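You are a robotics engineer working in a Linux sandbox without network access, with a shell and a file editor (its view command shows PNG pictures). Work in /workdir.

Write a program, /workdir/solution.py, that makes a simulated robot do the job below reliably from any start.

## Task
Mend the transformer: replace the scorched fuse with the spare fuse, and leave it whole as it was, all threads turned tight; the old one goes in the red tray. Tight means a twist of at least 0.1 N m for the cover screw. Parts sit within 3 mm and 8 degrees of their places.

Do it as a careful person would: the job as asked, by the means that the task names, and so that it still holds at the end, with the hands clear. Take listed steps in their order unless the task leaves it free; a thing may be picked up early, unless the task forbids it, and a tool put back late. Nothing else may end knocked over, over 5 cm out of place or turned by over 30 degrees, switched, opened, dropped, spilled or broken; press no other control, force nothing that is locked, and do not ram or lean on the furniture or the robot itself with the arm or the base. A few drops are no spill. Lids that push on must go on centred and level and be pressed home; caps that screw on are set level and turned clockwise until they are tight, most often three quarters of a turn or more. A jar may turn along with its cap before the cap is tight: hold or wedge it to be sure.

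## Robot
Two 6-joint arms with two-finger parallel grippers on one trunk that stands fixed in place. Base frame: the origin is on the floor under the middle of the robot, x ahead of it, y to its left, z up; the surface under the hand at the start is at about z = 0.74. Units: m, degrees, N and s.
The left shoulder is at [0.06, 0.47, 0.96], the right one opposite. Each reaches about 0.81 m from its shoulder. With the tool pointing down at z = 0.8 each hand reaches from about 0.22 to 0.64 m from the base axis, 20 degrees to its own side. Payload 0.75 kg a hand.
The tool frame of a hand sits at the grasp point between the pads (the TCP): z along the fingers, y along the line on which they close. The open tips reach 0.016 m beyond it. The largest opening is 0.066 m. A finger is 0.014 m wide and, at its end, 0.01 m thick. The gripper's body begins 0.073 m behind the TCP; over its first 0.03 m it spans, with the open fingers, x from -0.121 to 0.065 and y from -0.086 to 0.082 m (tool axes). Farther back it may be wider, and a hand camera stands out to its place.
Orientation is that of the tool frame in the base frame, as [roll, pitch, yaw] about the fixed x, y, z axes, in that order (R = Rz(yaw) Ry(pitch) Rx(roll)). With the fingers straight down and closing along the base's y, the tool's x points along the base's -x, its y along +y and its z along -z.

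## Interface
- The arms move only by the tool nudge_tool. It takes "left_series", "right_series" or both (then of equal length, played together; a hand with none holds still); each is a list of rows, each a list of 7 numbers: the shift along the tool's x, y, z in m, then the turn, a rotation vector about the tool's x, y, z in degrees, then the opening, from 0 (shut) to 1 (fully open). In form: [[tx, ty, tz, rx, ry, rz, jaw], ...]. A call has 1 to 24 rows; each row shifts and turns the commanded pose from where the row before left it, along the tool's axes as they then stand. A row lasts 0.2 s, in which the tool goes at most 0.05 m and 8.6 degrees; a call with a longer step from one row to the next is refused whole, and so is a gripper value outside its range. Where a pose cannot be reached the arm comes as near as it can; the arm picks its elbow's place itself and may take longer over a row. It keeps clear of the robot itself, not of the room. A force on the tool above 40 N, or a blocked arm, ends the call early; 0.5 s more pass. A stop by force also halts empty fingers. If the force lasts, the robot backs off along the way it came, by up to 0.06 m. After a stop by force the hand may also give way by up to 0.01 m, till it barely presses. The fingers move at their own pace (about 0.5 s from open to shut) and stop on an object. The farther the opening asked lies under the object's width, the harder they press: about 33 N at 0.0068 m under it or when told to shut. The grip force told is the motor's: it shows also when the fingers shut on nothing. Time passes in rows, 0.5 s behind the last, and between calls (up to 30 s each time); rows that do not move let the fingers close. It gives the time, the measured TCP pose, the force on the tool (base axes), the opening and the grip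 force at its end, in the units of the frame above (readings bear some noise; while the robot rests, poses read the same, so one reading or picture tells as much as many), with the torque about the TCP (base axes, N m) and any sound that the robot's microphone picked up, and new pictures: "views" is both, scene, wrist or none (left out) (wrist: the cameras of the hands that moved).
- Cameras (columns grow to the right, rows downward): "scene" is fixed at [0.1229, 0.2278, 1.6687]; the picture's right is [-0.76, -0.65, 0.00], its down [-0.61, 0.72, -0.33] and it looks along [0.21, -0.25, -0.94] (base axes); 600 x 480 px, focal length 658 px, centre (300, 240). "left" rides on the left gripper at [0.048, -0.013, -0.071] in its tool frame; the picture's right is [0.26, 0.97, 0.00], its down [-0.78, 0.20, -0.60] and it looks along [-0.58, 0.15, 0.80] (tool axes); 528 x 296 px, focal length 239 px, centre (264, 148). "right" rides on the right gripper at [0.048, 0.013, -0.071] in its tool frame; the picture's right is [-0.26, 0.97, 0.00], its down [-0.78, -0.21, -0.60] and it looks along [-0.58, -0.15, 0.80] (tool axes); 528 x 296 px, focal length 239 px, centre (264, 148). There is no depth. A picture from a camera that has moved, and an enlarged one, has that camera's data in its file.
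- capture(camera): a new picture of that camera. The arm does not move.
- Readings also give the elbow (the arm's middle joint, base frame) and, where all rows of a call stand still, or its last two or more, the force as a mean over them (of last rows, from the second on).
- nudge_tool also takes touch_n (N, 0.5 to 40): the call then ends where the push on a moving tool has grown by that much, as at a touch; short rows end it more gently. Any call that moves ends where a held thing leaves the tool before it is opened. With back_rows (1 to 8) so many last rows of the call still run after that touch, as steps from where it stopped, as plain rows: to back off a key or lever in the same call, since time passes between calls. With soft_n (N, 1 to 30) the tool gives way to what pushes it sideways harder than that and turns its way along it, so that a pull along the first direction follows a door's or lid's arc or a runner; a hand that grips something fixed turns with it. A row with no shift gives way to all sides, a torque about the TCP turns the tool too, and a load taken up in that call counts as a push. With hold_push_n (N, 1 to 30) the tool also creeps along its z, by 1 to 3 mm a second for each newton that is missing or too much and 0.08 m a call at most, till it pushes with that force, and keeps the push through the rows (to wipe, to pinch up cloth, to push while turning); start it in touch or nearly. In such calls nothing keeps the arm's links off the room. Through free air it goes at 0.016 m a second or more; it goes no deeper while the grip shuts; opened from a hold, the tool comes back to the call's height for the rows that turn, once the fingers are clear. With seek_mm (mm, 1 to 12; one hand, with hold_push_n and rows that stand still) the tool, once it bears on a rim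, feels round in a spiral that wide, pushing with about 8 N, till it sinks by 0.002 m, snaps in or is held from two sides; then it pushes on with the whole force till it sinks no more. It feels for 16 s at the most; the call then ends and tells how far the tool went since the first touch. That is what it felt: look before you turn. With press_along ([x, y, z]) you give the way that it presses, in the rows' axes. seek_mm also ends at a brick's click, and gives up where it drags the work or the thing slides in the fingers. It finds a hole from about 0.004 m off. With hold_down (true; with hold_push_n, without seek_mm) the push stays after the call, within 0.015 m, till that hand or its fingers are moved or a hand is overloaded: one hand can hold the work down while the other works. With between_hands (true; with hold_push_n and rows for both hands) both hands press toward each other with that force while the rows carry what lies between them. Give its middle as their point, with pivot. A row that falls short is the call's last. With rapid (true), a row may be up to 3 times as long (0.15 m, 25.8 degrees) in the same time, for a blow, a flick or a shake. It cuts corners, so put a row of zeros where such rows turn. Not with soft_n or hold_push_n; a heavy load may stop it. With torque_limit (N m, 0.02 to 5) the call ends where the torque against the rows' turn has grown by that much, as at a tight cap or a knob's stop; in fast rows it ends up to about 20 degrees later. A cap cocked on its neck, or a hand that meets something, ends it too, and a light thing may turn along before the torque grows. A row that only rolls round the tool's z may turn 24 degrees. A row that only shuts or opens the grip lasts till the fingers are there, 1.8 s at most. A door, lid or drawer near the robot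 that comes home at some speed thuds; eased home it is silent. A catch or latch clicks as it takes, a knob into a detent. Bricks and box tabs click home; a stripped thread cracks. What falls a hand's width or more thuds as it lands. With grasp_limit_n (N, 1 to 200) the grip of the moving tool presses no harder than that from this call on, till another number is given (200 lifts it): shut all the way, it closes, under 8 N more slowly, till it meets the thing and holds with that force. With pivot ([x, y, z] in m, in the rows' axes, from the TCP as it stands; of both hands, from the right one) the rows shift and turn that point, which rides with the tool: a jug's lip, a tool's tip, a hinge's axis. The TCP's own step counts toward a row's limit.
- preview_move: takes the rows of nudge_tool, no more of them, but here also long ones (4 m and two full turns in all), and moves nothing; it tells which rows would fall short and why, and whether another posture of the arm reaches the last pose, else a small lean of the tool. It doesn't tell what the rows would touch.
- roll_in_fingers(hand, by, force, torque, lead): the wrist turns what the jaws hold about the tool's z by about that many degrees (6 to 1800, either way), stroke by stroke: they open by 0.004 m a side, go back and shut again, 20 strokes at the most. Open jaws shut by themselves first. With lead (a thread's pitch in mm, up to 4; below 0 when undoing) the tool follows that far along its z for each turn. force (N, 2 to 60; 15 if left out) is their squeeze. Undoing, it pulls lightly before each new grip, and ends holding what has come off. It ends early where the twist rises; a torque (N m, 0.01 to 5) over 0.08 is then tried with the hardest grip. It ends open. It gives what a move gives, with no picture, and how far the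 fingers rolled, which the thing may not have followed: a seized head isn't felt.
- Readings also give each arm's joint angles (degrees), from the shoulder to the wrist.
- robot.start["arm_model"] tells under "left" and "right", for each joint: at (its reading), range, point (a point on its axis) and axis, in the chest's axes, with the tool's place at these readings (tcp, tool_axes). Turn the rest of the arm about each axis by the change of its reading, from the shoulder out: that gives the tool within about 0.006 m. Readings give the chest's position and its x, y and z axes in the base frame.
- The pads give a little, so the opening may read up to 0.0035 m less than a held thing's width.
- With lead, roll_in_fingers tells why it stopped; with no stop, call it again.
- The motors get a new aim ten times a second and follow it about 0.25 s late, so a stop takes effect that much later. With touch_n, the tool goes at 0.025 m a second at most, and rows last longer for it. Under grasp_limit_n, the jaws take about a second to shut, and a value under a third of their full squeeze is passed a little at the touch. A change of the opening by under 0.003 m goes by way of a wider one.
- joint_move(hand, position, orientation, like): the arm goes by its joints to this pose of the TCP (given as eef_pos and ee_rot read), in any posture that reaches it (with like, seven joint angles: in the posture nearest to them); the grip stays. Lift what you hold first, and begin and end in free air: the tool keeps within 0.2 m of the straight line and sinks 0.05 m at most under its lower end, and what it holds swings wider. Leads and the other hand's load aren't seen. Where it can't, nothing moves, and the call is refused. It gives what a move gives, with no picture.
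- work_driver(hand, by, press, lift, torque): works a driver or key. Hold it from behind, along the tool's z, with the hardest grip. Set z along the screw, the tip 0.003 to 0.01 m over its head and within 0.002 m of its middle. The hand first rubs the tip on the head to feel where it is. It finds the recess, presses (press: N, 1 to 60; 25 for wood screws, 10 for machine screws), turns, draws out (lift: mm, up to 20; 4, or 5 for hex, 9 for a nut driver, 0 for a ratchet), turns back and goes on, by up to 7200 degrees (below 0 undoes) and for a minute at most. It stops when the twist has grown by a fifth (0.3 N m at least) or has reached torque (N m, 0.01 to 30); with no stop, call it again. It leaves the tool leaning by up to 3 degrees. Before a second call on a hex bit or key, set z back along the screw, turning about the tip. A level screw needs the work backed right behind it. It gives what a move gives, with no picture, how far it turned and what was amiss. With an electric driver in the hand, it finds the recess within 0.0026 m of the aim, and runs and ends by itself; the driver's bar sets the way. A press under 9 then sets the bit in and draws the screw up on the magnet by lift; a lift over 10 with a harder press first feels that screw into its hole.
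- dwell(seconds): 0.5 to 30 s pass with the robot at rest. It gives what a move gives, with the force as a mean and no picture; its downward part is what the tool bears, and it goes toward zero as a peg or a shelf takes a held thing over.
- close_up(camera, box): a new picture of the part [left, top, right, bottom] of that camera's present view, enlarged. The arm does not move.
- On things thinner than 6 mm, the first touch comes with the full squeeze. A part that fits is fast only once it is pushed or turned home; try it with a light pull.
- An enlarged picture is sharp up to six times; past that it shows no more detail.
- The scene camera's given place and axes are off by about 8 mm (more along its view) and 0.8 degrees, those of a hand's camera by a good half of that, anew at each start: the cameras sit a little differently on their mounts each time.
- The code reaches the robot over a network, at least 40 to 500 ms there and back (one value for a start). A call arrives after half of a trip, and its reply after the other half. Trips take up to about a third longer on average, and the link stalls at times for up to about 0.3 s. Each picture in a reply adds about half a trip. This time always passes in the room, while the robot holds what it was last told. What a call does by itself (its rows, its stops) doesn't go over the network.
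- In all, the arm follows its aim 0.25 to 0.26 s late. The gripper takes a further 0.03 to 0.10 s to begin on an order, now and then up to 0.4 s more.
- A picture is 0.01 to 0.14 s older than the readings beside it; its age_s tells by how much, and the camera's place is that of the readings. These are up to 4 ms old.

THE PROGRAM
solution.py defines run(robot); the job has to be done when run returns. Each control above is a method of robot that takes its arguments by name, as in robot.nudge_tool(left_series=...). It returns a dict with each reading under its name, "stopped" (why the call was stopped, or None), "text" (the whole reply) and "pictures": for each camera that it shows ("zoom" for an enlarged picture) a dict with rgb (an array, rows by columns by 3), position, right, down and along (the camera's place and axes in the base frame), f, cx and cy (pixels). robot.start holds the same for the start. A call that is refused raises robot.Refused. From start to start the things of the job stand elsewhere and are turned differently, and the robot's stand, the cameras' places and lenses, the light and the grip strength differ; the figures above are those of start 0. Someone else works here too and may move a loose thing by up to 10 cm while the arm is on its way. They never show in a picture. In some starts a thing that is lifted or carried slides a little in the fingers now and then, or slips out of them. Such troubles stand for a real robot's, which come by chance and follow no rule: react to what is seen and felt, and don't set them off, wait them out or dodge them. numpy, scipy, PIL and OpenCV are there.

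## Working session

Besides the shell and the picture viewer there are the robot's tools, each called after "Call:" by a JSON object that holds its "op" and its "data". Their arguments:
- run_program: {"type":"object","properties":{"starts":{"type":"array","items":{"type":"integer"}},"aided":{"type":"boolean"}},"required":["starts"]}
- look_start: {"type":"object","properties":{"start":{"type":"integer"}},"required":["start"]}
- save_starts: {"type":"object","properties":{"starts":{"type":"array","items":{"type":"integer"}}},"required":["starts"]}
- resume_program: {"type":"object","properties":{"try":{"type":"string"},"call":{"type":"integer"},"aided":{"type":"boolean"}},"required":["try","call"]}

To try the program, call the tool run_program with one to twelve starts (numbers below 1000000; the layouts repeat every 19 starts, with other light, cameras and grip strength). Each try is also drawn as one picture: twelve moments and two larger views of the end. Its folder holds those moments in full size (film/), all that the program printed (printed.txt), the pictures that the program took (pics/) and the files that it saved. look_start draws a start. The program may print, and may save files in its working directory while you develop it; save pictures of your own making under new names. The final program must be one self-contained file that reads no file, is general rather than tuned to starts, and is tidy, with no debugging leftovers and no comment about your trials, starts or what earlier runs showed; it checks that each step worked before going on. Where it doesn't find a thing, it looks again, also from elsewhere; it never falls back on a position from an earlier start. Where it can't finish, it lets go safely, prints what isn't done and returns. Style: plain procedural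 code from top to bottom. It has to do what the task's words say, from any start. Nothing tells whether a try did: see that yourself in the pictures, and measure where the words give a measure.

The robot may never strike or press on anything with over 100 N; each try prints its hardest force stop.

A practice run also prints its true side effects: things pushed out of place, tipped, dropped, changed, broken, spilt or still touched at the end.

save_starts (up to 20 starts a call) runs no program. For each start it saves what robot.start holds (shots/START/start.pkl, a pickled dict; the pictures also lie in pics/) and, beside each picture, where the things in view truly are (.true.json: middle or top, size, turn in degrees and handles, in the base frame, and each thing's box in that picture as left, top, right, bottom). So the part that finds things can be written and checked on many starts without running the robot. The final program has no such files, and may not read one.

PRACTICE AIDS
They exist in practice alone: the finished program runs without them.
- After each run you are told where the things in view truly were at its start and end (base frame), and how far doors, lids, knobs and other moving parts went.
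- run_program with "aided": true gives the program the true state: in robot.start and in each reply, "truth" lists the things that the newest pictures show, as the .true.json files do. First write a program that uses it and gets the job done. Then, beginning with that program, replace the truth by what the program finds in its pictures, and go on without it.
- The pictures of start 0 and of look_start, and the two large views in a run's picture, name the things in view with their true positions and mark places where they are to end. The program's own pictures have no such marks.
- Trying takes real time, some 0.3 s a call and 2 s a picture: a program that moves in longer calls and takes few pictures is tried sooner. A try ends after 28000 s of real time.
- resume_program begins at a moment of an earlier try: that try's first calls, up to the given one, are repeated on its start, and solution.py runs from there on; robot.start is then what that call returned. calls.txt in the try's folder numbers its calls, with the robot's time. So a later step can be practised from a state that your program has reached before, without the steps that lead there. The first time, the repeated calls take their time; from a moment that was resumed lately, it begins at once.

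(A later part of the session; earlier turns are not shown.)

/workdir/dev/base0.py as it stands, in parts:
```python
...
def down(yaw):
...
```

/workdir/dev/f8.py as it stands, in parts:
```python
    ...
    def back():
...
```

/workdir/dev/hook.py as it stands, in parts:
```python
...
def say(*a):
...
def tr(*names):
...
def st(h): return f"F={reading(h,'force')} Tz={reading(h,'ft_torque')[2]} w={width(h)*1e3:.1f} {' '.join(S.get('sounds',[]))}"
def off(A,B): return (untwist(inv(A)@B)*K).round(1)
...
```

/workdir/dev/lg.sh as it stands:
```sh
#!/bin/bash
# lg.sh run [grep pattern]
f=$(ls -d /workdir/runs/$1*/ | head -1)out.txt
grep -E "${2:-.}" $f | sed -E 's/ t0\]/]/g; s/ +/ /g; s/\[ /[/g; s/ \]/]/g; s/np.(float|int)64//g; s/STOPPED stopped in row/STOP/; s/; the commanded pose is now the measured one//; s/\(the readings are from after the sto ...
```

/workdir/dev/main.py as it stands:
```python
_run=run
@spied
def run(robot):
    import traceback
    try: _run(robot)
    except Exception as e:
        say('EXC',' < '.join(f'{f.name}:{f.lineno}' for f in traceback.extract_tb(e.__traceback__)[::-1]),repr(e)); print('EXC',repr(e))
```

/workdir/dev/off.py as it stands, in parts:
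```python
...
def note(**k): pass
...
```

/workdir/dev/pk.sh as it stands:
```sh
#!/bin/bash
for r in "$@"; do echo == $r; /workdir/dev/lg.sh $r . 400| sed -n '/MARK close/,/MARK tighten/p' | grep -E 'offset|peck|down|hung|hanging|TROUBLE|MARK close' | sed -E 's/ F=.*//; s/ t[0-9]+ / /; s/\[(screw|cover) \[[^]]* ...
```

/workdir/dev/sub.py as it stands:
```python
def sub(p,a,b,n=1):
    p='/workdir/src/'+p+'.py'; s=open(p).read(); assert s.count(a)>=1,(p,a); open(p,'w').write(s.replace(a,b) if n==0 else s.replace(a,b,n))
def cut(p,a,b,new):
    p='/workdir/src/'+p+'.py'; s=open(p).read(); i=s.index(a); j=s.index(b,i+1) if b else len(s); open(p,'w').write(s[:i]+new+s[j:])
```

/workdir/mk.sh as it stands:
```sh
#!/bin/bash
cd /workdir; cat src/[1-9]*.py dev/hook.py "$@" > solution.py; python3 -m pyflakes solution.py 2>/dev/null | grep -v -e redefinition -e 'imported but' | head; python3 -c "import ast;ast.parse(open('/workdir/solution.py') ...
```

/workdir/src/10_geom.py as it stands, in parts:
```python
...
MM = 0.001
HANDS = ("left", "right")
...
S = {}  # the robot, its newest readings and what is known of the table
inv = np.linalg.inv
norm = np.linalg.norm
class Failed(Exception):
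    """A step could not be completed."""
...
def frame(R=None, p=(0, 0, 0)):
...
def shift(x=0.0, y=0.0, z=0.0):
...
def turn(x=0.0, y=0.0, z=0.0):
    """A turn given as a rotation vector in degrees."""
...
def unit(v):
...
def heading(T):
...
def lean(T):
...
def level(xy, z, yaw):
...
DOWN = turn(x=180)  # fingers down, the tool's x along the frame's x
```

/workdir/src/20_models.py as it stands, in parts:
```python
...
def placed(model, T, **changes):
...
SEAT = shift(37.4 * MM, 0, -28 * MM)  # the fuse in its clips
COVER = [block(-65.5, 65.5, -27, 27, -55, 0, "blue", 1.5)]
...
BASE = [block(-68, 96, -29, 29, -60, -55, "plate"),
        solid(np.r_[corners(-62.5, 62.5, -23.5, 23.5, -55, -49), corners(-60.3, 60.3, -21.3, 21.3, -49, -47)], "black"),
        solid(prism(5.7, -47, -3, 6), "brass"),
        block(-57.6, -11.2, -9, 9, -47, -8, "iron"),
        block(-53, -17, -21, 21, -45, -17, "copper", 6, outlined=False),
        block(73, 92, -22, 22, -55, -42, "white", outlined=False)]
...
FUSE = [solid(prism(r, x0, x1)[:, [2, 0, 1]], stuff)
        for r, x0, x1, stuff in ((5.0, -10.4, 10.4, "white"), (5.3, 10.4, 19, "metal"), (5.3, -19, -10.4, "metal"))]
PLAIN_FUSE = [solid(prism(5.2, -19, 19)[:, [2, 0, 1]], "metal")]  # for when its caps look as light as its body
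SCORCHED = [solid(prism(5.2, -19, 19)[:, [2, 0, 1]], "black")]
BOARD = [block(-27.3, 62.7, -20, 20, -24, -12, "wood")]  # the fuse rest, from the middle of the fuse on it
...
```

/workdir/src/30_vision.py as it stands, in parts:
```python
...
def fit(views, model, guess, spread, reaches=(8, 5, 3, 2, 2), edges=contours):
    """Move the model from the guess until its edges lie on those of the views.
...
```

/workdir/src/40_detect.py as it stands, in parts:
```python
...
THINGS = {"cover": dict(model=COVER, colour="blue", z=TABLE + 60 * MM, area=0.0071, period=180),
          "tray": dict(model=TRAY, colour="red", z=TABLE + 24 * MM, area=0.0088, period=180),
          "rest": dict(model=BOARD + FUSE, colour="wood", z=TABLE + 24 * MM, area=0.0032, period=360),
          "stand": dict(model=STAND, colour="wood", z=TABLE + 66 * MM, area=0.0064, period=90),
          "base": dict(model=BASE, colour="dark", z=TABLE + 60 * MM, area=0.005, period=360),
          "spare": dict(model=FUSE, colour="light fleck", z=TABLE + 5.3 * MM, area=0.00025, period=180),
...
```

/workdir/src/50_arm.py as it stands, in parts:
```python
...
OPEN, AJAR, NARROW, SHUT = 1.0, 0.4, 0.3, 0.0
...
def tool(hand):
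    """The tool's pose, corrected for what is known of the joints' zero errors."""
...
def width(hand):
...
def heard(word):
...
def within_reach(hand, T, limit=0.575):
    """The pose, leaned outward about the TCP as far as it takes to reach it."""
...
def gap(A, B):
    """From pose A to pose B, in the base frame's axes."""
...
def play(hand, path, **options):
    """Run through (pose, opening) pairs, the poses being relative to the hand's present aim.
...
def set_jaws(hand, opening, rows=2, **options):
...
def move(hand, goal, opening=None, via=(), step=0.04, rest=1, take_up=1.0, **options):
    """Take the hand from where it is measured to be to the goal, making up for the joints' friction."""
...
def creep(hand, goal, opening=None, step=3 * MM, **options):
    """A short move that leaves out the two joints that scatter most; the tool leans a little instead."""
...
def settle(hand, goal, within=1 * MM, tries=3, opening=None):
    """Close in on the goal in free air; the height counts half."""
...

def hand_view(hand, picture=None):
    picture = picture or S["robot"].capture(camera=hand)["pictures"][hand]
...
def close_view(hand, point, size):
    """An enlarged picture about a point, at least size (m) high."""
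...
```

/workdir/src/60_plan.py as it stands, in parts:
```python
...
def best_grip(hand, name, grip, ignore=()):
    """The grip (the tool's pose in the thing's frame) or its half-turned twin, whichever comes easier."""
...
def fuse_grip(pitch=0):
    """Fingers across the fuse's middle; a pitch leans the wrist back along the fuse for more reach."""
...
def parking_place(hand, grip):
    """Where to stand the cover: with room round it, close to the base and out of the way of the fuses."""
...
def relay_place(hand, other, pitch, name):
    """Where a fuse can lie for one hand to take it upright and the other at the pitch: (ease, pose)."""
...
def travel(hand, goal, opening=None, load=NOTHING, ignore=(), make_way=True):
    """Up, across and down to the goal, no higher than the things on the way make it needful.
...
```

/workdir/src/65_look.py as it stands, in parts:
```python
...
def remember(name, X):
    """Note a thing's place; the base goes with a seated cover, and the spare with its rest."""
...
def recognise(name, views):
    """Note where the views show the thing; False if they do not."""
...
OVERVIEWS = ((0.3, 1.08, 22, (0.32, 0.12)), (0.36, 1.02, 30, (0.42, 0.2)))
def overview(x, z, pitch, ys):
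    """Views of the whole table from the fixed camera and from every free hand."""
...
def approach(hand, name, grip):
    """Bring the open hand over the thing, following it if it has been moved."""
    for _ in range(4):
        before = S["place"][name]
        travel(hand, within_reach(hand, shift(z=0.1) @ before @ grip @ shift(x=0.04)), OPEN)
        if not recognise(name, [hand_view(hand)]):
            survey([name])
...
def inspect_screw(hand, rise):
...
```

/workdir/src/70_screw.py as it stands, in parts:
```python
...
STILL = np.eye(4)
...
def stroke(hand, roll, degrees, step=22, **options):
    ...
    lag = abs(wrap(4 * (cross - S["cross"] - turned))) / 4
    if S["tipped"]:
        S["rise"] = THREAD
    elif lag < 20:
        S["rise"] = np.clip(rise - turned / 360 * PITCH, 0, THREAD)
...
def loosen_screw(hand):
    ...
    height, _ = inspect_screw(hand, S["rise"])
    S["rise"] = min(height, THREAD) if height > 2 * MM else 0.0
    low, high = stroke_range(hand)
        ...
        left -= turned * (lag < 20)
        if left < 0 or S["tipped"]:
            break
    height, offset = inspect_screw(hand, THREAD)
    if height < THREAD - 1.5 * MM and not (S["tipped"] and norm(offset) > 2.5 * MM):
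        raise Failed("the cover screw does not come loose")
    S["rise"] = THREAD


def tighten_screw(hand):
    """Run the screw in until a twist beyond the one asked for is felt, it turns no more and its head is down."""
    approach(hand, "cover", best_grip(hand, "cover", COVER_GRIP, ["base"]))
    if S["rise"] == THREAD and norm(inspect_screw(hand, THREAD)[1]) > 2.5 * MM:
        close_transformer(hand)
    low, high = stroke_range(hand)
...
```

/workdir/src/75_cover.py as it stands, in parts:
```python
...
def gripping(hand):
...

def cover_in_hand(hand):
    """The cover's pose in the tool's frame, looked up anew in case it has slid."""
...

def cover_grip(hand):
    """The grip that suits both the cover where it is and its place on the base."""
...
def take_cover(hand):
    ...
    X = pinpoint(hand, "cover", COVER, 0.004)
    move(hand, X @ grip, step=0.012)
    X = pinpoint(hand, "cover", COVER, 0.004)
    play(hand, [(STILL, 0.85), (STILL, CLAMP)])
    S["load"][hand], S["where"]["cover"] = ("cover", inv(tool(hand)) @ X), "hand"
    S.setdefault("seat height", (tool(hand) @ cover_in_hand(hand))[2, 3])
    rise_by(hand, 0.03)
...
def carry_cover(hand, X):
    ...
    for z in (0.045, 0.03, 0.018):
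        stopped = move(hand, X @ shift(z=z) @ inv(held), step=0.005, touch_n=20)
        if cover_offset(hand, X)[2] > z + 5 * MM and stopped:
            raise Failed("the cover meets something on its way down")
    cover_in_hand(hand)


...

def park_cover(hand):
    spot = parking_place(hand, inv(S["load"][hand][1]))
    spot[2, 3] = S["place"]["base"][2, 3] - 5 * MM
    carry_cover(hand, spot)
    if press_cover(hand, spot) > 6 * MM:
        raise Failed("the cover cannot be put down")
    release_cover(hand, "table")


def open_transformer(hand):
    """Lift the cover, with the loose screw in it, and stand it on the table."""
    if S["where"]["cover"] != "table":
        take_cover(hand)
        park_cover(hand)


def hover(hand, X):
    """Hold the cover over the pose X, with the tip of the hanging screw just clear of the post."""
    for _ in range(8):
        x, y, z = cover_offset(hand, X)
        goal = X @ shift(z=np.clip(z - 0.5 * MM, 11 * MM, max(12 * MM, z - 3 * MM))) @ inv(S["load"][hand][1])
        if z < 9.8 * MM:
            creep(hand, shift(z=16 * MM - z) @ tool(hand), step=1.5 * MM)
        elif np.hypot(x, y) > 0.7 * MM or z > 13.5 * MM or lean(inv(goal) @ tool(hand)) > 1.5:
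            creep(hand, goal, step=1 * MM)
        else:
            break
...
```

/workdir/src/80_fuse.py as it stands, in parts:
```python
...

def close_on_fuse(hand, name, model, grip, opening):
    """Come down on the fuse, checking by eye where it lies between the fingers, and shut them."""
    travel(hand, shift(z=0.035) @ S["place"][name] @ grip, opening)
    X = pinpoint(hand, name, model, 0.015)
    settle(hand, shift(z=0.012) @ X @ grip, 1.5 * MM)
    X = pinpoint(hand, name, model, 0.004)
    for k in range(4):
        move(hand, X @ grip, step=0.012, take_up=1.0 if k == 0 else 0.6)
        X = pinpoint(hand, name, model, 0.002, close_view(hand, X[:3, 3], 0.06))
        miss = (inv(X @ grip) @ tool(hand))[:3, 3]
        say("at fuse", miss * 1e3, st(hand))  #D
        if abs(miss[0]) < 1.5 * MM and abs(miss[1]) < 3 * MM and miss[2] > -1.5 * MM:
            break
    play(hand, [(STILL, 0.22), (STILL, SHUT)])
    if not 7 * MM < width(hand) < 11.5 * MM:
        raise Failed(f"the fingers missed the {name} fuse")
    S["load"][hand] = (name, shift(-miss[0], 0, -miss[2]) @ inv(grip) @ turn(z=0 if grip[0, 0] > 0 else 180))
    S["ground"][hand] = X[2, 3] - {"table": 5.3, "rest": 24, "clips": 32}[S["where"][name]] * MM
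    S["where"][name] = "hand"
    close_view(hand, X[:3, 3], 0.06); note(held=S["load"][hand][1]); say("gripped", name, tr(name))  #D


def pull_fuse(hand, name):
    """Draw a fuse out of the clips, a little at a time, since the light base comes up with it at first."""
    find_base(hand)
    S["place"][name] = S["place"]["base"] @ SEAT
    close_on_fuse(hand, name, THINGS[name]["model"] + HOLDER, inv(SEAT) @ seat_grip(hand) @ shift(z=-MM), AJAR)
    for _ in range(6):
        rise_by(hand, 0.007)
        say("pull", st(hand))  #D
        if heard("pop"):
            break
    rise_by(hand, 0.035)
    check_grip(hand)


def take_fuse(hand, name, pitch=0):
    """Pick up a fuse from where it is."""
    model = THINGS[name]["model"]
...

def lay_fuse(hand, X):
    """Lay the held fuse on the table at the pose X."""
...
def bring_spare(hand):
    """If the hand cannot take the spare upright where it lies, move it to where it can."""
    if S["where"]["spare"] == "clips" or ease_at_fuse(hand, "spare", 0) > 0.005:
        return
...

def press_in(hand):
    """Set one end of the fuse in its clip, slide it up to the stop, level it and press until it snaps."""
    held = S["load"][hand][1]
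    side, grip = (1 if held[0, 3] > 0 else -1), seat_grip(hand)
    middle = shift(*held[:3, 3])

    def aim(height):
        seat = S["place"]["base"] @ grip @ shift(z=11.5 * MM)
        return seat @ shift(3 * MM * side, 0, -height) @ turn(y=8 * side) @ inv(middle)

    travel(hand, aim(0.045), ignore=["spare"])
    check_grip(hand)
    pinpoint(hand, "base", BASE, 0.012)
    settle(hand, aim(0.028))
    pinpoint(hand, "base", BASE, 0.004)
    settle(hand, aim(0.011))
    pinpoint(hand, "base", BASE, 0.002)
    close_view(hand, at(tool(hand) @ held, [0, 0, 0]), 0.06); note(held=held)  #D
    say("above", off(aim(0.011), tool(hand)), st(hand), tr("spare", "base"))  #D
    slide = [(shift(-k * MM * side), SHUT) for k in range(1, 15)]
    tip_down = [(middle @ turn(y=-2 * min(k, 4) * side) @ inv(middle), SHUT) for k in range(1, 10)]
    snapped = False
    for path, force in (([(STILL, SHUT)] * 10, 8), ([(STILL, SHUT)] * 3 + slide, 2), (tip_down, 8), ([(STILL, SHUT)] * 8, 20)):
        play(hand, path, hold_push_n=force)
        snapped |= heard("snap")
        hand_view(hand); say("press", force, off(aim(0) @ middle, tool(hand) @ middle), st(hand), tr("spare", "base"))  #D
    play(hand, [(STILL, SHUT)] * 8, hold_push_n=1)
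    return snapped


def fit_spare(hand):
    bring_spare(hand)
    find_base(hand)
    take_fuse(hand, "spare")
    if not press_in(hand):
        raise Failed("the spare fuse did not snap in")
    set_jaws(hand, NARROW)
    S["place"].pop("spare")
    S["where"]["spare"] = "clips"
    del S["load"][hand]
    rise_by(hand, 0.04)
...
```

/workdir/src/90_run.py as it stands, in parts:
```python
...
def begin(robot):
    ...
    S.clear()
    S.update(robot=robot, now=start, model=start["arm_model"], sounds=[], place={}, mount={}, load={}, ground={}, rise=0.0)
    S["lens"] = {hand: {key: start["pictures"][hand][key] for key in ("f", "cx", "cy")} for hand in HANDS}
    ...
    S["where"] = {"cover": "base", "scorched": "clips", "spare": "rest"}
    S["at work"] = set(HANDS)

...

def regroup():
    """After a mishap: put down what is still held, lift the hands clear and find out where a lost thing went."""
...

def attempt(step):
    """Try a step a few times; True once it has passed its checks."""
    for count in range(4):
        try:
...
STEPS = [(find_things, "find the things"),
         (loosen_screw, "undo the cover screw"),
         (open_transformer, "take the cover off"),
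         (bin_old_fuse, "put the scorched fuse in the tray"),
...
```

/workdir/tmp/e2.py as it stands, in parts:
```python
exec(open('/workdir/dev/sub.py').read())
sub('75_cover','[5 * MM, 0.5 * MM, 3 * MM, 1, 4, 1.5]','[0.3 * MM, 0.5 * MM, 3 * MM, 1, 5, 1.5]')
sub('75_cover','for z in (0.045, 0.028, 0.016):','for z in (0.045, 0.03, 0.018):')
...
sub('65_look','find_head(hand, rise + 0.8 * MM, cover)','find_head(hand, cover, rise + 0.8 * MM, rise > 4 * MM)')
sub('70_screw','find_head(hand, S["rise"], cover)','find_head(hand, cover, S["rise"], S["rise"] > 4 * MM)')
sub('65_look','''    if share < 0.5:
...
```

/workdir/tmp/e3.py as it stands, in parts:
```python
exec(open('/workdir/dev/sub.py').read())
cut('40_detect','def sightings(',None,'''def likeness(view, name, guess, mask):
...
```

View /workdir/tmp/v.png

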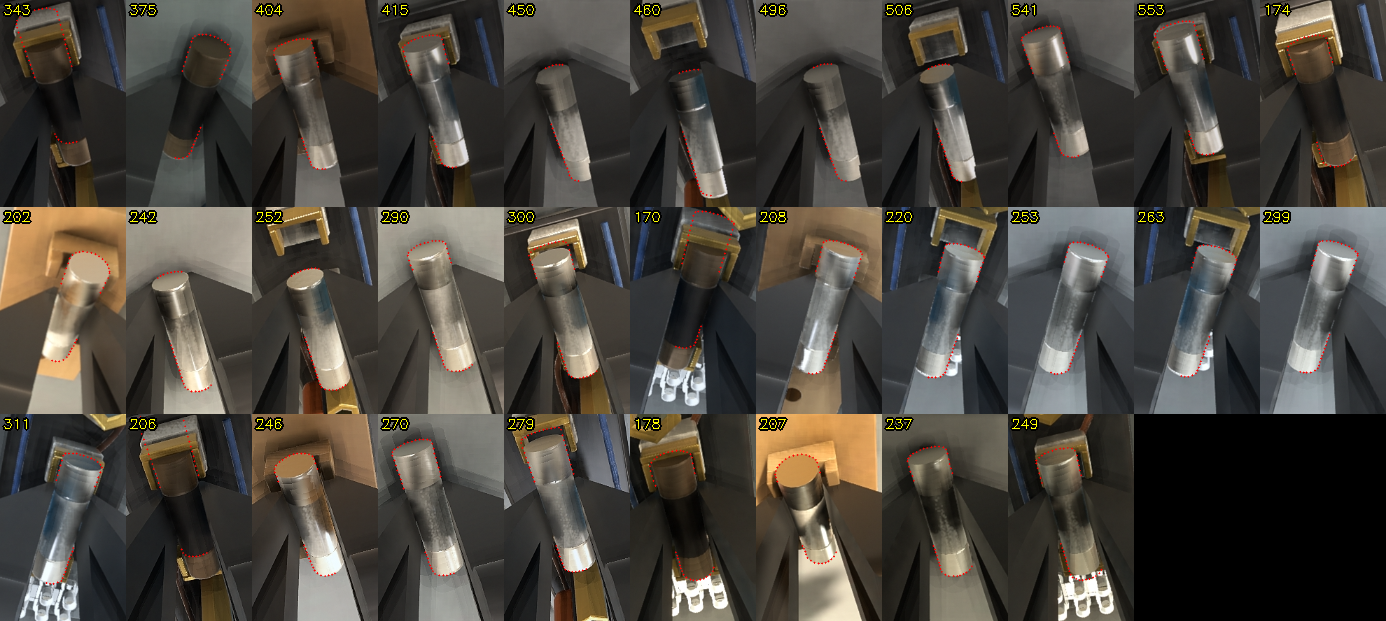

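```bash
cd /workdir && cat > tmp/e4.py <<'EOF'
exec(open('/workdir/dev/sub.py').read())
sub('50_arm','def hand_view(','''def sink(hand, goal, within=1 * MM, tries=4):
    """Close in on the goal without ever going up, so that the shoulder stays ready to press down."""
    for _ in range(tries):
        d = gap(tool(hand), goal)
        if norm(d[:2]) < within and d[2] > -1.5 * MM:
            break
        creep(hand, shift(z=min(0.0, -0.4 * MM - d[2])) @ goal, step=1.5 * MM)


def hand_view(''')
cut('75_cover','def cover_in_hand','def cover_grip','''def take_load(hand, name, X):
    """Note that the fingers have shut on the thing at the pose X; they square it and centre it."""
    held = inv(tool(hand)) @ X
    x, y = unit(held[:3, 0] * [1, 0, 1]), [0, np.sign(held[1, 1]), 0]
    S["load"][hand] = (name, frame(np.c_[x, y, np.cross(x, y)], held[:3, 3] * [1, 0, 1]))
    S["origin"][name], S["where"][name] = S["where"][name], "hand"


def cover_in_hand(hand):
    """The cover's pose in the tool's frame, looked up anew in case it has slid or swung."""
    check_grip(hand)
    view, guess = hand_view(hand), tool(hand) @ S["load"][hand][1]
    spread = [0.3 * MM, 0.5 * MM, 3 * MM, 1, 5, 1.5]
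    X, share = fit([view], COVER, guess, spread)
    if share < 0.7:
        X, share = max((fit([view], COVER, guess @ shift(z=-slide * MM) @ turn(y=swing), spread)
                        for slide in (-4, 0, 4, 8, 12) for swing in range(-24, 25, 6)), key=lambda f: f[1])
    say("cover in hand", share, off(guess, X), st(hand), tr("cover")); note(model=COVER, X=X)  #D
    if share > 0.5:
        S["load"][hand] = ("cover", inv(tool(hand)) @ X)
    return S["load"][hand][1]


''')
sub('75_cover','''    move(hand, X @ grip, step=0.012)
    X = pinpoint(hand, "cover", COVER, 0.004)
    play(hand, [(STILL, 0.85), (STILL, CLAMP)])
    S["load"][hand], S["where"]["cover"] = ("cover", inv(tool(hand)) @ X), "hand"
''','''    move(hand, X @ shift(z=2 * MM) @ grip, step=0.012)
    sink(hand, X @ grip, 1.5 * MM, 3)
    X = pinpoint(hand, "cover", COVER, 0.004)
    play(hand, [(STILL, 0.85), (STILL, CLAMP)])
    take_load(hand, "cover", X)
''')
sub('75_cover','''        stopped = move(hand, X @ shift(z=z) @ inv(held), step=0.005, touch_n=20)
        if cover_offset(hand, X)[2] > z + 5 * MM and stopped:
            raise Failed("the cover meets something on its way down")
    cover_in_hand(hand)
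''','''        stopped = move(hand, X @ shift(z=z) @ inv(held), step=0.005, touch_n=20)
        held = cover_in_hand(hand)
        if lean(tool(hand) @ held) > 4 or (stopped and cover_offset(hand, X)[2] > z + 5 * MM):
            raise Failed("the cover meets something on its way down")
''')
cut('75_cover','def park_cover','def hover','''def park_cover(hand):
    """Stand the held cover on the table; if the base turns out to hang under it, take both back."""
    spot = parking_place(hand, inv(S["load"][hand][1]))
    spot[2, 3] = S["seat height"] - 5 * MM
    carry_cover(hand, spot)
    if press_cover(hand, spot) < 7 * MM:
        return release_cover(hand, "table")
    if S["origin"]["cover"] == "base":
        rise_by(hand, 0.05)
        carry_cover(hand, S["place"]["base"])
        press_cover(hand, S["place"]["base"])
        release_cover(hand, "base")
        S["rise"] = THREAD - 2 * MM
    raise Failed("the cover cannot be put down")


def open_transformer(hand):
    """Undo the screw, lift the cover with the loose screw in it, and stand it on the table."""
    if S["where"]["cover"] == "base":
        if S["rise"] < THREAD:
            loosen_screw(hand)
        take_cover(hand)
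        park_cover(hand)


''')
sub('75_cover','''    S["rise"] = THREAD
''','')if 0 else None
sub('70_screw','''        if left < 0 or S["tipped"]:
            break
    height, offset = inspect_screw(hand, THREAD)
    if height < THREAD - 1.5 * MM and not (S["tipped"] and norm(offset) > 2.5 * MM):
        raise Failed("the cover screw does not come loose")
    S["rise"] = THREAD
''','''        if left < 0 or S["tipped"]:
            height, offset = inspect_screw(hand, THREAD)
            if norm(offset) > 3 * MM if S["tipped"] else height > THREAD - 1.5 * MM:
                S["rise"] = THREAD
                return
            come_to_screw(hand, high)
    S["rise"] = min(S["rise"], THREAD - 1 * MM)
    raise Failed("the cover screw does not come loose")
''')
sub('70_screw','''    if S["tipped"]:
        S["rise"] = THREAD
    elif lag < 20:''','''    if lag < 20:''')
sub('70_screw','''        if S["tipped"]:
            raise Failed("the cover screw has tipped over")
''','''        if S["tipped"]:
            raise Failed("the cover screw seems to have tipped over")
''')
sub('70_screw','''    if S["rise"] == THREAD and norm(inspect_screw(hand, THREAD)[1]) > 2.5 * MM:
''','''    if S["rise"] > 4 * MM and norm(inspect_screw(hand, S["rise"])[1]) > 3 * MM:
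        S["rise"] = THREAD
''')
sub('65_look','''    for _ in range(4):
        before = S["place"][name]
        travel(hand, within_reach(hand, shift(z=0.1) @ before @ grip @ shift(x=0.04)), OPEN)
''','''    for height, back in ((0.1, 0.04), (0.14, 0.07), (0.08, 0.01), (0.12, 0.09)):
        before = S["place"][name]
        travel(hand, within_reach(hand, shift(z=height) @ before @ grip @ shift(x=back)), OPEN)
''')
cut('80_fuse','def close_on_fuse','def pull_fuse','''def close_on_fuse(hand, name, model, grip, opening):
    """Come down on the fuse, checking by eye where it lies between the fingers, and shut them."""
    travel(hand, shift(z=0.035) @ S["place"][name] @ grip, opening)
    X = pinpoint(hand, name, model, 0.02)
    settle(hand, shift(z=0.013) @ X @ grip, 1.5 * MM)
    X = pinpoint(hand, name, model, 0.004)
    move(hand, shift(z=2 * MM) @ X @ grip, step=0.012)
    for _ in range(4):
        X = pinpoint(hand, name, model, 0.002, close_view(hand, X[:3, 3], 0.06))
        miss = (inv(X @ grip) @ tool(hand))[:3, 3]
        say("at fuse", miss * 1e3, st(hand))  #D
        if abs(miss[0]) < 1.5 * MM and abs(miss[1]) < 2.5 * MM and miss[2] > -1.5 * MM:
            break
        sink(hand, X @ grip, tries=1)
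    play(hand, [(STILL, 0.22), (STILL, SHUT)])
    if not 7 * MM < width(hand) < 11.5 * MM:
        raise Failed(f"the fingers missed the {name} fuse")
    S["ground"][hand] = X[2, 3] - {"table": 5.3, "rest": 24, "clips": 32}[S["where"][name]] * MM
    take_load(hand, name, X @ turn(z=0 if grip[0, 0] > 0 else 180))
    say("gripped", name, tr(name))  #D


def fuse_in_hand(hand, margin=0.0):
    """The fuse's pose in the tool's frame; a new one is taken if it matches the view better by the margin."""
    check_grip(hand)
    name, held = S["load"][hand]
    guess = tool(hand) @ held
    view = close_view(hand, guess[:3, 3], 0.06)
    kept = fit([view], PLAIN_FUSE, guess, [0.2 * MM] * 3 + [0.1, 0.5, 0.5], (2,))[1]
    X, share = max((fit([view], PLAIN_FUSE, guess @ shift(x * MM, 0, z * MM), [3 * MM, 0.4 * MM, 3 * MM, 0.1, 5, 1], (5, 3, 2, 2))
                    for x in range(-12, 13, 4) for z in (0, -3)), key=lambda f: f[1] - 10 * norm(f[0][:3, 3] - guess[:3, 3]))
    say("fuse in hand", name, kept, share, off(guess, X), (inv(tool(hand)) @ X)[:3, 3] * 1e3); note(model=PLAIN_FUSE, X=X)  #D
    if share >= max(0.75, kept + margin):
        S["load"][hand] = (name, inv(tool(hand)) @ X)
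    return S["load"][hand][1]


''')
cut('80_fuse','def take_fuse','def lay_fuse','''def pick_fuse(hand, name, pitch):
    """Lift a fuse off its rest or off the table."""
    if S["where"][name] == "rest":
        model = BOARD + FUSE
        approach(hand, "rest", best_grip(hand, "rest", fuse_grip(pitch), ["spare"]))
        travel(hand, shift(z=0.05) @ S["place"]["rest"] @ best_grip(hand, "rest", fuse_grip(pitch), ["spare"]))
        pinpoint(hand, "rest", model, 0.012, square_up=True)
    else:
        model = PLAIN_FUSE if name == "spare" else SCORCHED
        approach(hand, name, best_grip(hand, name, fuse_grip(pitch)))
    close_on_fuse(hand, name, model, best_grip(hand, name, fuse_grip(pitch), ["rest"]), 0.45)
    rise_by(hand, 0.04)
    fuse_in_hand(hand)


def take_fuse(hand, name, pitch=0):
    """Pick up a fuse from where it is thought to be. If it is not there, it is looked for elsewhere next time."""
    try:
        if S["where"][name] == "clips":
            pull_fuse(hand, name)
        else:
            pick_fuse(hand, name, pitch)
    except Failed:
        if hand not in S["load"]:
            home = S["home"][name]
            S["where"][name] = "table" if S["where"][name] == home and recognise(name, overview(*OVERVIEWS[0])) else home
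        raise


''')
cut('80_fuse','def press_in',None,'''def press_in(hand):
    """Set one end of the fuse in its clip, slide it up to the stop, level it and press; True if it snaps."""
    grip = seat_grip(hand) @ shift(z=11.5 * MM) @ DOWN
    travel(hand, S["place"]["base"] @ grip @ shift(z=0.045) @ inv(S["load"][hand][1]), ignore=["spare"])
    held = fuse_in_hand(hand, 0.15)
    if abs(held[0, 3]) > 3.8 * MM:
        raise Failed("the spare fuse is not held by its middle")
    side = 1 if held[0, 3] > 0 else -1

    def aim(along, height):
        return S["place"]["base"] @ grip @ shift(along * side * MM, 0, height * MM) @ turn(y=-8 * side) @ inv(held)

    def along():
        say("fuse at", off(S["place"]["base"] @ grip, tool(hand) @ held), side, st(hand))  #D
        return (inv(S["place"]["base"] @ grip) @ tool(hand) @ held)[0, 3] * side

    pinpoint(hand, "base", BASE, 0.012)
    settle(hand, aim(3, 30), 2 * MM)
    pinpoint(hand, "base", BASE, 0.004)
    move(hand, aim(3, 16), step=0.008)
    pinpoint(hand, "base", BASE, 0.002)
    sink(hand, aim(3, 11))
    along()  #D
    creep(hand, aim(3, 4), step=1.5 * MM)
    snapped = heard("snap")
    for _ in range(4):
        if along() > -1.2 * MM and not snapped:
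            creep(hand, aim(-2.2, 3), step=1.5 * MM)
            snapped = heard("snap")
    levelling = [(held @ turn(y=2 * min(k, 4) * side) @ inv(held), SHUT) for k in range(1, 10)]
    for path, force in ((levelling, 8), ([(STILL, SHUT)] * 8, 20), ([(STILL, SHUT)] * 8, 1)):
        play(hand, path, hold_push_n=force)
        snapped = snapped or heard("snap")
        along(); hand_view(hand); say("press", force, tr("spare", "base"))  #D
    return snapped


def fit_spare(hand):
    """Press the spare into the clips; it is in when it has snapped and is seen to lie there."""
    if S["where"]["spare"] != "clips":
        bring_spare(hand)
        find_base(hand)
    take_fuse(hand, "spare")
    for _ in range(3):
        if press_in(hand):
            break
        rise_by(hand, 0.02)
    else:
        raise Failed("the spare fuse did not snap in")
    set_jaws(hand, NARROW)
    S["where"]["spare"] = S["home"]["spare"] = "clips"
    del S["load"][hand]
    rise_by(hand, 0.04)
    popped = heard("pop")
    set_jaws(hand, OPEN)
    seat = S["place"]["spare"] = pinpoint(hand, "base", BASE, 0.02) @ SEAT
    view = close_view(hand, seat[:3, 3], 0.06)
    X, share = fit([view], PLAIN_FUSE + placed(HOLDER, STILL, outlined=False), seat, [1 * MM] * 3 + [0.1, 5, 5])
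    say("seated", share, off(seat, X), tr("spare", "base")); note(model=FUSE, X=X)  #D
    if popped or share < 0.35 or norm(X[:3, 3] - seat[:3, 3]) > 4 * MM:
        raise Failed("the spare fuse does not lie in its clips")
    del S["place"]["spare"]
''')
sub('80_fuse','''    if S["where"]["spare"] == "clips" or ease_at_fuse(hand, "spare", 0) > 0.005:''','''    if ease_at_fuse(hand, "spare", 0) > 0.005:''')
sub('90_run','''    S["at work"] = set(HANDS)''','''    S["home"], S["origin"] = dict(S["where"]), {}
    S["at work"] = set(HANDS)''')
cut('90_run','def regroup','def attempt','''def note_loss(hand):
    """A thing has slipped out of the fingers: back to where it was taken from, or onto what lay under it."""
    name, held = S["load"].pop(hand)
    X = tool(hand) @ held
    if name == "cover" and norm(X[:2, 3] - S["place"]["base"][:2, 3]) < 0.015:
        S["where"][name] = "base"
    elif norm(X[:2, 3] - S["place"][name][:2, 3]) < 0.015:
        S["where"][name] = S["origin"][name]
        return
    else:
        S["where"][name] = "table"
    S["place"][name] = level(X[:2, 3], THINGS[name]["z"], heading(X))


def regroup():
    """After a mishap: put down what is still held and lift the hands clear."""
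    for hand in sorted(S["at work"]):
        if hand in S["load"] and not gripping(hand):
            note_loss(hand)
        if hand not in S["load"]:
            set_jaws(hand, max(S["jaw"][hand], AJAR))
        rise_by(hand, 0.045)
        if hand in S["load"] and S["load"][hand][0] == "cover":
            park_cover(hand)
        elif hand in S["load"]:
            lay_fuse(hand, relay_place(hand, hand, 0, S["load"][hand][0])[1])


''')
sub('90_run','for count in range(4):','for count in range(6):')
sub('90_run','''         (loosen_screw, "undo the cover screw"),
         (open_transformer, "take the cover off"),''','''         (open_transformer, "undo the screw and take the cover off"),''')
sub('70_screw','''    S["rise"] = min(height, THREAD) if height > 2 * MM else 0.0''','''    S["rise"] = min(height, THREAD - 1 * MM) if height > 2 * MM else 0.0''')
EOF
python3 tmp/e4.py && ./mk.sh dev/main.py; dev/lg.sh 038_start45 | awk '$1>=205 && $1<=234' | grep -E 'laid|lies|recogn|locate' | cut -c1-140; dev/pk.sh 038_start38 038_start43 038_start44 038_start45
```

```text
208 t408 laid [1. .3 1.1 .5 -. .3] F=[-4.7, 7.4, 10.3] Tz=-.05 w=8.9 
211 t413 lies [spare [.365, -.055, .745] y-87 t9]
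214 t422 locate .767 [8.4 .6 -.8 -.1 -.2 .2]
214 t422 locate .381 [-11. -.3 -8.4 -.5 .6 1.2]
216 t424 locate .863 [. -.5 .6 -.1 .2 .]
217 t424 locate .88 [-.2 -. .2 . . .]
219 t430 recognise spare [(0.61), (0.43), (0.39), (0.0), (0.0), (0.0)] [.36 -.06 .74]
221 t436 locate .07 [-14.4 7.9 -. . -. -.]
225 t444 locate .755 [-.1 .9 -.8 .1 -.4 -.2]
225 t444 locate .335 [-14.8 -.4 -5.6 -1.9 1.4 -.3]
227 t447 locate .877 [.6 -1.1 .3 -. .4 .2]
228 t447 locate .876 [-. -. .2 -. . .]
230 t452 recognise spare [(0.91), (0.0), (0.0), (0.0), (0.0), (0.0)] [.36 -.12 .74]
232 t457 recognise spare [(0.6), (0.47), (0.28), (0.15), (0.0), (0.0)] [.36 -.13 .74]
234 t462 locate .524 [.5 1.2 .7 -. -. 1.]
== 038_start38
 325 MARK close_transformer
358 hanging [1.52 1.29] (-1.4 -1.2 12.7)(-.3 -.9 11.3)(.2 .9 11.2)(-.2 .6 10.9)(-1.8 -.7 10.9)(-.6 -.1 3.5)(-.5 . 3.4) 365 peck [-.24 -.6] [screw .802] [cover .776 t1] b .253 .0
(-.6 .7 .1) 369 down [-.02 -.98] [screw .802] [cover .773 t1] b .253 .0
== 038_start43
 567 MARK close_transformer
600 hanging [.29 1.1] (1.8 -2.3 13.6)(.7 -.9 10.8)(-1. 1.3 10.4)(-.2 .1 10.8)(-.5 -1. 10.8)(. -1.1 4.3)(-. -1.2 4.3) 608 peck [-.06 .4] [screw .802] [cover .777] b .518 -.148
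(-.5 -.3 .4) 612 down [.84 -.22] [screw .802] [cover .773] b .518 -.148
== 038_start44
 293 MARK close_transformer
325 hanging [-.6 -.33] (-.4 . 11.5)(.2 .4 11.5)(-.2 -.4 3.6) 330 peck [-.28 .01] [screw .802] [cover .776 t1] b .355 -.286
(-.5 .4 .2) 334 down [.22 -.88] [screw .802] [cover .773 t1] b .355 -.286
== 038_start45
 314 MARK close_transformer
348 hanging [.22 -.25] (2. .8 11.9)(-1. .3 11.4)(-.6 .3 10.5)(-.8 .5 10.5)(-.4 -.3 7.1)(-.7 .3 4.5) 355 peck [.36 -.85] [screw .802] [cover .777 t1] b .502 -.156
(-1.2 .4 -.3) 359 down [1.27 -.94] [screw .802] [cover .773 t1] b .502 -.156
```

```bash
cd /workdir && cat > tmp/e5.py <<'EOF'
exec(open('/workdir/dev/sub.py').read())
sub('80_fuse','''If it is not there, it is looked for elsewhere next time.''','''After two misses there, it is looked for elsewhere.''')
sub('80_fuse','''        if hand not in S["load"]:
            home = S["home"][name]
            S["where"][name] = "table" if S["where"][name] == home and recognise(name, overview(*OVERVIEWS[0])) else home
        raise
''','''        S["misses"] += hand not in S["load"]
        if S["misses"] == 2:
            home, S["misses"] = S["home"][name], 0
            loose = S["where"][name] == home and recognise(name, overview(*OVERVIEWS[0]))
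            S["where"][name] = "table" if loose else home
            remember("rest", S["place"]["rest"])
        raise
    S["misses"] = 0
''')
sub('90_run','ground={}, rise=0.0)','ground={})\n    S.update(rise=0.0, misses=0)')
EOF
python3 tmp/e5.py && ./mk.sh dev/main.py
```

```text
(no output)
```

Call:
{"op": "run_program", "data": {"starts": [38,39,41,43,46,47], "aided": true}}

```text
start 38: the program ran to its end; ended at 658 s after 501 calls; force stops 1, the hardest at 40 N; side effects: none; picture: runs/039_start38/film.png
truly, at the start (base frame, m): transformer base middle [0.259, -0.012, 0.768], turned -103.0 degrees; blue transformer cover middle [0.262, 0.002, 0.772], turned -103.0 degrees; cover screw middle [0.262, 0.002, 0.796], turned -103.0 degrees; red tray top [0.369, -0.012, 0.744], turned 95.0 degrees; orange screwdriver middle [0.416, -0.214, 0.85], turned -70.0 degrees; wooden tool stand middle [0.414, -0.21, 0.773], turned -65.0 degrees; wooden fuse rest middle [0.214, 0.198, 0.751], turned -86.0 degrees; red tray middle [0.369, -0.012, 0.752], turned 95.0 degrees; transformer leaflet middle [0.616, 0.048, 0.873], turned -91.0 degrees
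truly, at the end (base frame, m): transformer base middle [0.258, -0.008, 0.768], turned -106.0 degrees; blue transformer cover middle [0.262, 0.006, 0.772], turned -106.0 degrees; cover screw middle [0.261, 0.005, 0.797], turned 147.0 degrees; scorched fuse middle [0.371, -0.016, 0.749], turned -29.0 degrees; red tray top [0.369, -0.012, 0.744], turned 95.0 degrees; wooden fuse rest middle [0.215, 0.199, 0.751], turned -86.0 degrees; red tray middle [0.369, -0.012, 0.752], turned 95.0 degrees; orange screwdriver middle [0.416, -0.214, 0.85], turned -70.0 degrees; wooden tool stand middle [0.414, -0.21, 0.773], turned -65.0 degrees
tighten_screw: the cover screw is not to be seen
tighten_screw: the cover screw is not to be seen
tighten_screw: the cover screw is not to be seen
tighten_screw: the cover screw is not to be seen
tighten_screw: the cover screw is not to be seen
tighten_screw: the cover screw is not to be seen
Not done: tighten the cover screw

start 39: the program ran to its end; ended at 600 s after 465 calls; force stops 0; side effects: none; picture: runs/039_start39/film.png
truly, at the start (base frame, m): transformer base middle [0.313, -0.034, 0.768], turned -12.0 degrees; blue transformer cover middle [0.299, -0.031, 0.772], turned -12.0 degrees; spare fuse middle [0.318, 0.114, 0.764], turned -97.0 degrees; cover screw middle [0.299, -0.031, 0.796], turned -12.0 degrees; red tray top [0.44, 0.13, 0.744], turned -90.0 degrees; orange screwdriver middle [0.471, -0.287, 0.85], turned -90.0 degrees; wooden tool stand middle [0.471, -0.282, 0.773], turned -84.0 degrees; wooden fuse rest middle [0.317, 0.096, 0.751], turned -97.0 degrees; red tray middle [0.44, 0.13, 0.752], turned -90.0 degrees; transformer leaflet middle [0.701, -0.036, 0.873], turned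 -82.0 degrees
truly, at the end (base frame, m): transformer base middle [0.313, -0.039, 0.768], turned -14.0 degrees; blue transformer cover middle [0.247, -0.199, 0.767], turned 52.0 degrees; spare fuse middle [0.336, -0.044, 0.772], turned 166.0 degrees; cover screw middle [0.309, -0.081, 0.744], turned 30.0 degrees; scorched fuse middle [0.446, 0.119, 0.749], turned 62.0 degrees; red tray top [0.44, 0.13, 0.744], turned -90.0 degrees; orange screwdriver middle [0.471, -0.287, 0.85], turned -90.0 degrees; wooden tool stand middle [0.471, -0.282, 0.773], turned -84.0 degrees; wooden fuse rest middle [0.317, 0.096, 0.751], turned -97.0 degrees; red tray middle [0.44, 0.13, 0.752], turned -90.0 degrees
fit_spare: the fingers missed the spare fuse
close_transformer: the cover slipped out of the fingers
close_transformer: the cover meets something on its way down
close_transformer: the cover meets something on its way down
close_transformer: the cover meets something on its way down
close_transformer: the cover slipped out of the fingers
close_transformer: the cover slipped out of the fingers
Not done: put the cover back; tighten the cover screw

start 41: the program ran to its end; ended at 690 s after 449 calls; force stops 0; side effects: none; picture: runs/039_start41/film.png
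truly, at the start (base frame, m): transformer base middle [0.349, -0.131, 0.768], turned -126.0 degrees; blue transformer cover middle [0.357, -0.12, 0.772], turned -126.0 degrees; spare fuse middle [0.291, 0.144, 0.764], turned -82.0 degrees; cover screw middle [0.357, -0.12, 0.796], turned -126.0 degrees; red tray top [0.392, 0.099, 0.744], turned -173.0 degrees; orange screwdriver middle [0.461, -0.312, 0.85], turned -128.0 degrees; wooden tool stand middle [0.465, -0.307, 0.773], turned -122.0 degrees; wooden fuse rest middle [0.294, 0.127, 0.751], turned -82.0 degrees; red tray middle [0.392, 0.099, 0.752], turned -173.0 degrees; transformer leaflet middle [0.66, -0.127, 0.873], turned -97.0 degrees
truly, at the end (base frame, m): transformer base middle [0.342, -0.133, 0.768], turned -128.0 degrees; blue transformer cover middle [0.351, -0.122, 0.772], turned -128.0 degrees; spare fuse middle [0.327, -0.151, 0.772], turned -128.0 degrees; cover screw middle [0.351, -0.122, 0.796], turned -59.0 degrees; scorched fuse middle [0.404, 0.101, 0.749], turned -121.0 degrees; red tray top [0.392, 0.099, 0.744], turned -173.0 degrees; orange screwdriver middle [0.461, -0.312, 0.85], turned -128.0 degrees; wooden tool stand middle [0.465, -0.307, 0.773], turned -122.0 degrees; wooden fuse rest middle [0.294, 0.127, 0.751], turned -83.0 degrees; red tray middle [0.392, 0.099, 0.752], turned -173.0 degrees; cream cord switch middle [0.47, 0.6, 0.748], turned -20.0 degrees

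start 43: the program ran to its end; ended at 978 s after 592 calls; force stops 0; side effects: none; picture: runs/039_start43/film.png
truly, at the start (base frame, m): transformer base middle [0.529, -0.142, 0.768], turned -79.0 degrees; blue transformer cover middle [0.526, -0.128, 0.772], turned -79.0 degrees; spare fuse middle [0.369, 0.029, 0.764], turned -69.0 degrees; cover screw middle [0.526, -0.128, 0.796], turned -79.0 degrees; red tray top [0.54, 0.08, 0.744], turned -90.0 degrees; orange screwdriver middle [0.43, -0.324, 0.85], turned -134.0 degrees; wooden fuse rest middle [0.376, 0.013, 0.751], turned -69.0 degrees; wooden tool stand middle [0.433, -0.32, 0.773], turned -128.0 degrees; red tray middle [0.54, 0.08, 0.752], turned -90.0 degrees
truly, at the end (base frame, m): transformer base middle [0.53, -0.145, 0.768], turned -86.0 degrees; blue transformer cover middle [0.529, -0.131, 0.772], turned -86.0 degrees; cover screw middle [0.529, -0.131, 0.796], turned -6.0 degrees; scorched fuse middle [0.539, 0.077, 0.749], turned -39.0 degrees; red tray top [0.54, 0.08, 0.744], turned -90.0 degrees; orange screwdriver middle [0.43, -0.324, 0.85], turned -134.0 degrees; wooden tool stand middle [0.433, -0.32, 0.773], turned -128.0 degrees
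bin_old_fuse: the scorched is not where it was
tighten_screw: the cover screw is not to be seen

start 46: the program ran to its end; ended at 679 s after 426 calls; force stops 0; side effects: none; picture: runs/039_start46/film.png
truly, at the start (base frame, m): transformer base middle [0.295, -0.054, 0.768], turned -95.0 degrees; blue transformer cover middle [0.296, -0.04, 0.772], turned -95.0 degrees; spare fuse middle [0.425, 0.104, 0.764], turned -76.0 degrees; cover screw middle [0.296, -0.04, 0.796], turned -95.0 degrees; red tray top [0.412, -0.072, 0.744], turned 70.0 degrees; orange screwdriver middle [0.376, -0.316, 0.85], turned -84.0 degrees; wooden tool stand middle [0.375, -0.311, 0.773], turned -78.0 degrees; red tray middle [0.412, -0.072, 0.752], turned 70.0 degrees; wooden fuse rest middle [0.43, 0.087, 0.751], turned -76.0 degrees; transformer leaflet middle [0.74, -0.047, 0.873], turned -85.0 degrees
truly, at the end (base frame, m): transformer base middle [0.296, -0.054, 0.768], turned -97.0 degrees; blue transformer cover middle [0.298, -0.04, 0.772], turned -97.0 degrees; spare fuse middle [0.294, -0.076, 0.772], turned -97.0 degrees; cover screw middle [0.298, -0.04, 0.796], turned -29.0 degrees; scorched fuse middle [0.416, -0.068, 0.749], turned -130.0 degrees; red tray top [0.412, -0.072, 0.744], turned 70.0 degrees; orange screwdriver middle [0.376, -0.316, 0.85], turned -84.0 degrees; wooden tool stand middle [0.375, -0.311, 0.773], turned -78.0 degrees; wooden fuse rest middle [0.429, 0.087, 0.751], turned -75.0 degrees; red tray middle [0.412, -0.072, 0.752], turned 70.0 degrees

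start 47: the program ran to its end; ended at 857 s after 444 calls; force stops 0; side effects: none; picture: runs/039_start47/film.png
truly, at the start (base frame, m): transformer base middle [0.314, -0.186, 0.768], turned -79.0 degrees; blue transformer cover middle [0.312, -0.173, 0.772], turned -79.0 degrees; spare fuse middle [0.265, 0.098, 0.764], turned -105.0 degrees; cover screw middle [0.312, -0.173, 0.796], turned -79.0 degrees; red tray top [0.404, 0.005, 0.744], turned -35.0 degrees; orange screwdriver middle [0.291, -0.383, 0.85], turned -68.0 degrees; red tray middle [0.404, 0.005, 0.752], turned -35.0 degrees; wooden fuse rest middle [0.261, 0.08, 0.751], turned -105.0 degrees; wooden tool stand middle [0.289, -0.378, 0.773], turned -62.0 degrees; transformer leaflet middle [0.659, -0.129, 0.873], turned -82.0 degrees
truly, at the end (base frame, m): transformer base middle [0.312, -0.193, 0.768], turned -82.0 degrees; blue transformer cover middle [0.31, -0.179, 0.772], turned -82.0 degrees; spare fuse middle [0.315, -0.215, 0.772], turned -82.0 degrees; cover screw middle [0.31, -0.179, 0.796], turned 8.0 degrees; scorched fuse middle [0.407, 0.008, 0.749], turned -125.0 degrees; red tray top [0.404, 0.005, 0.744], turned -35.0 degrees; orange screwdriver middle [0.291, -0.383, 0.85], turned -68.0 degrees; wooden tool stand middle [0.289, -0.378, 0.773], turned -62.0 degrees; wooden fuse rest middle [0.261, 0.081, 0.751], turned -105.0 degrees; cream cord switch middle [0.47, 0.6, 0.748], turned -20.0 degrees
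bin_old_fuse: the scorched slipped out of the fingers
```

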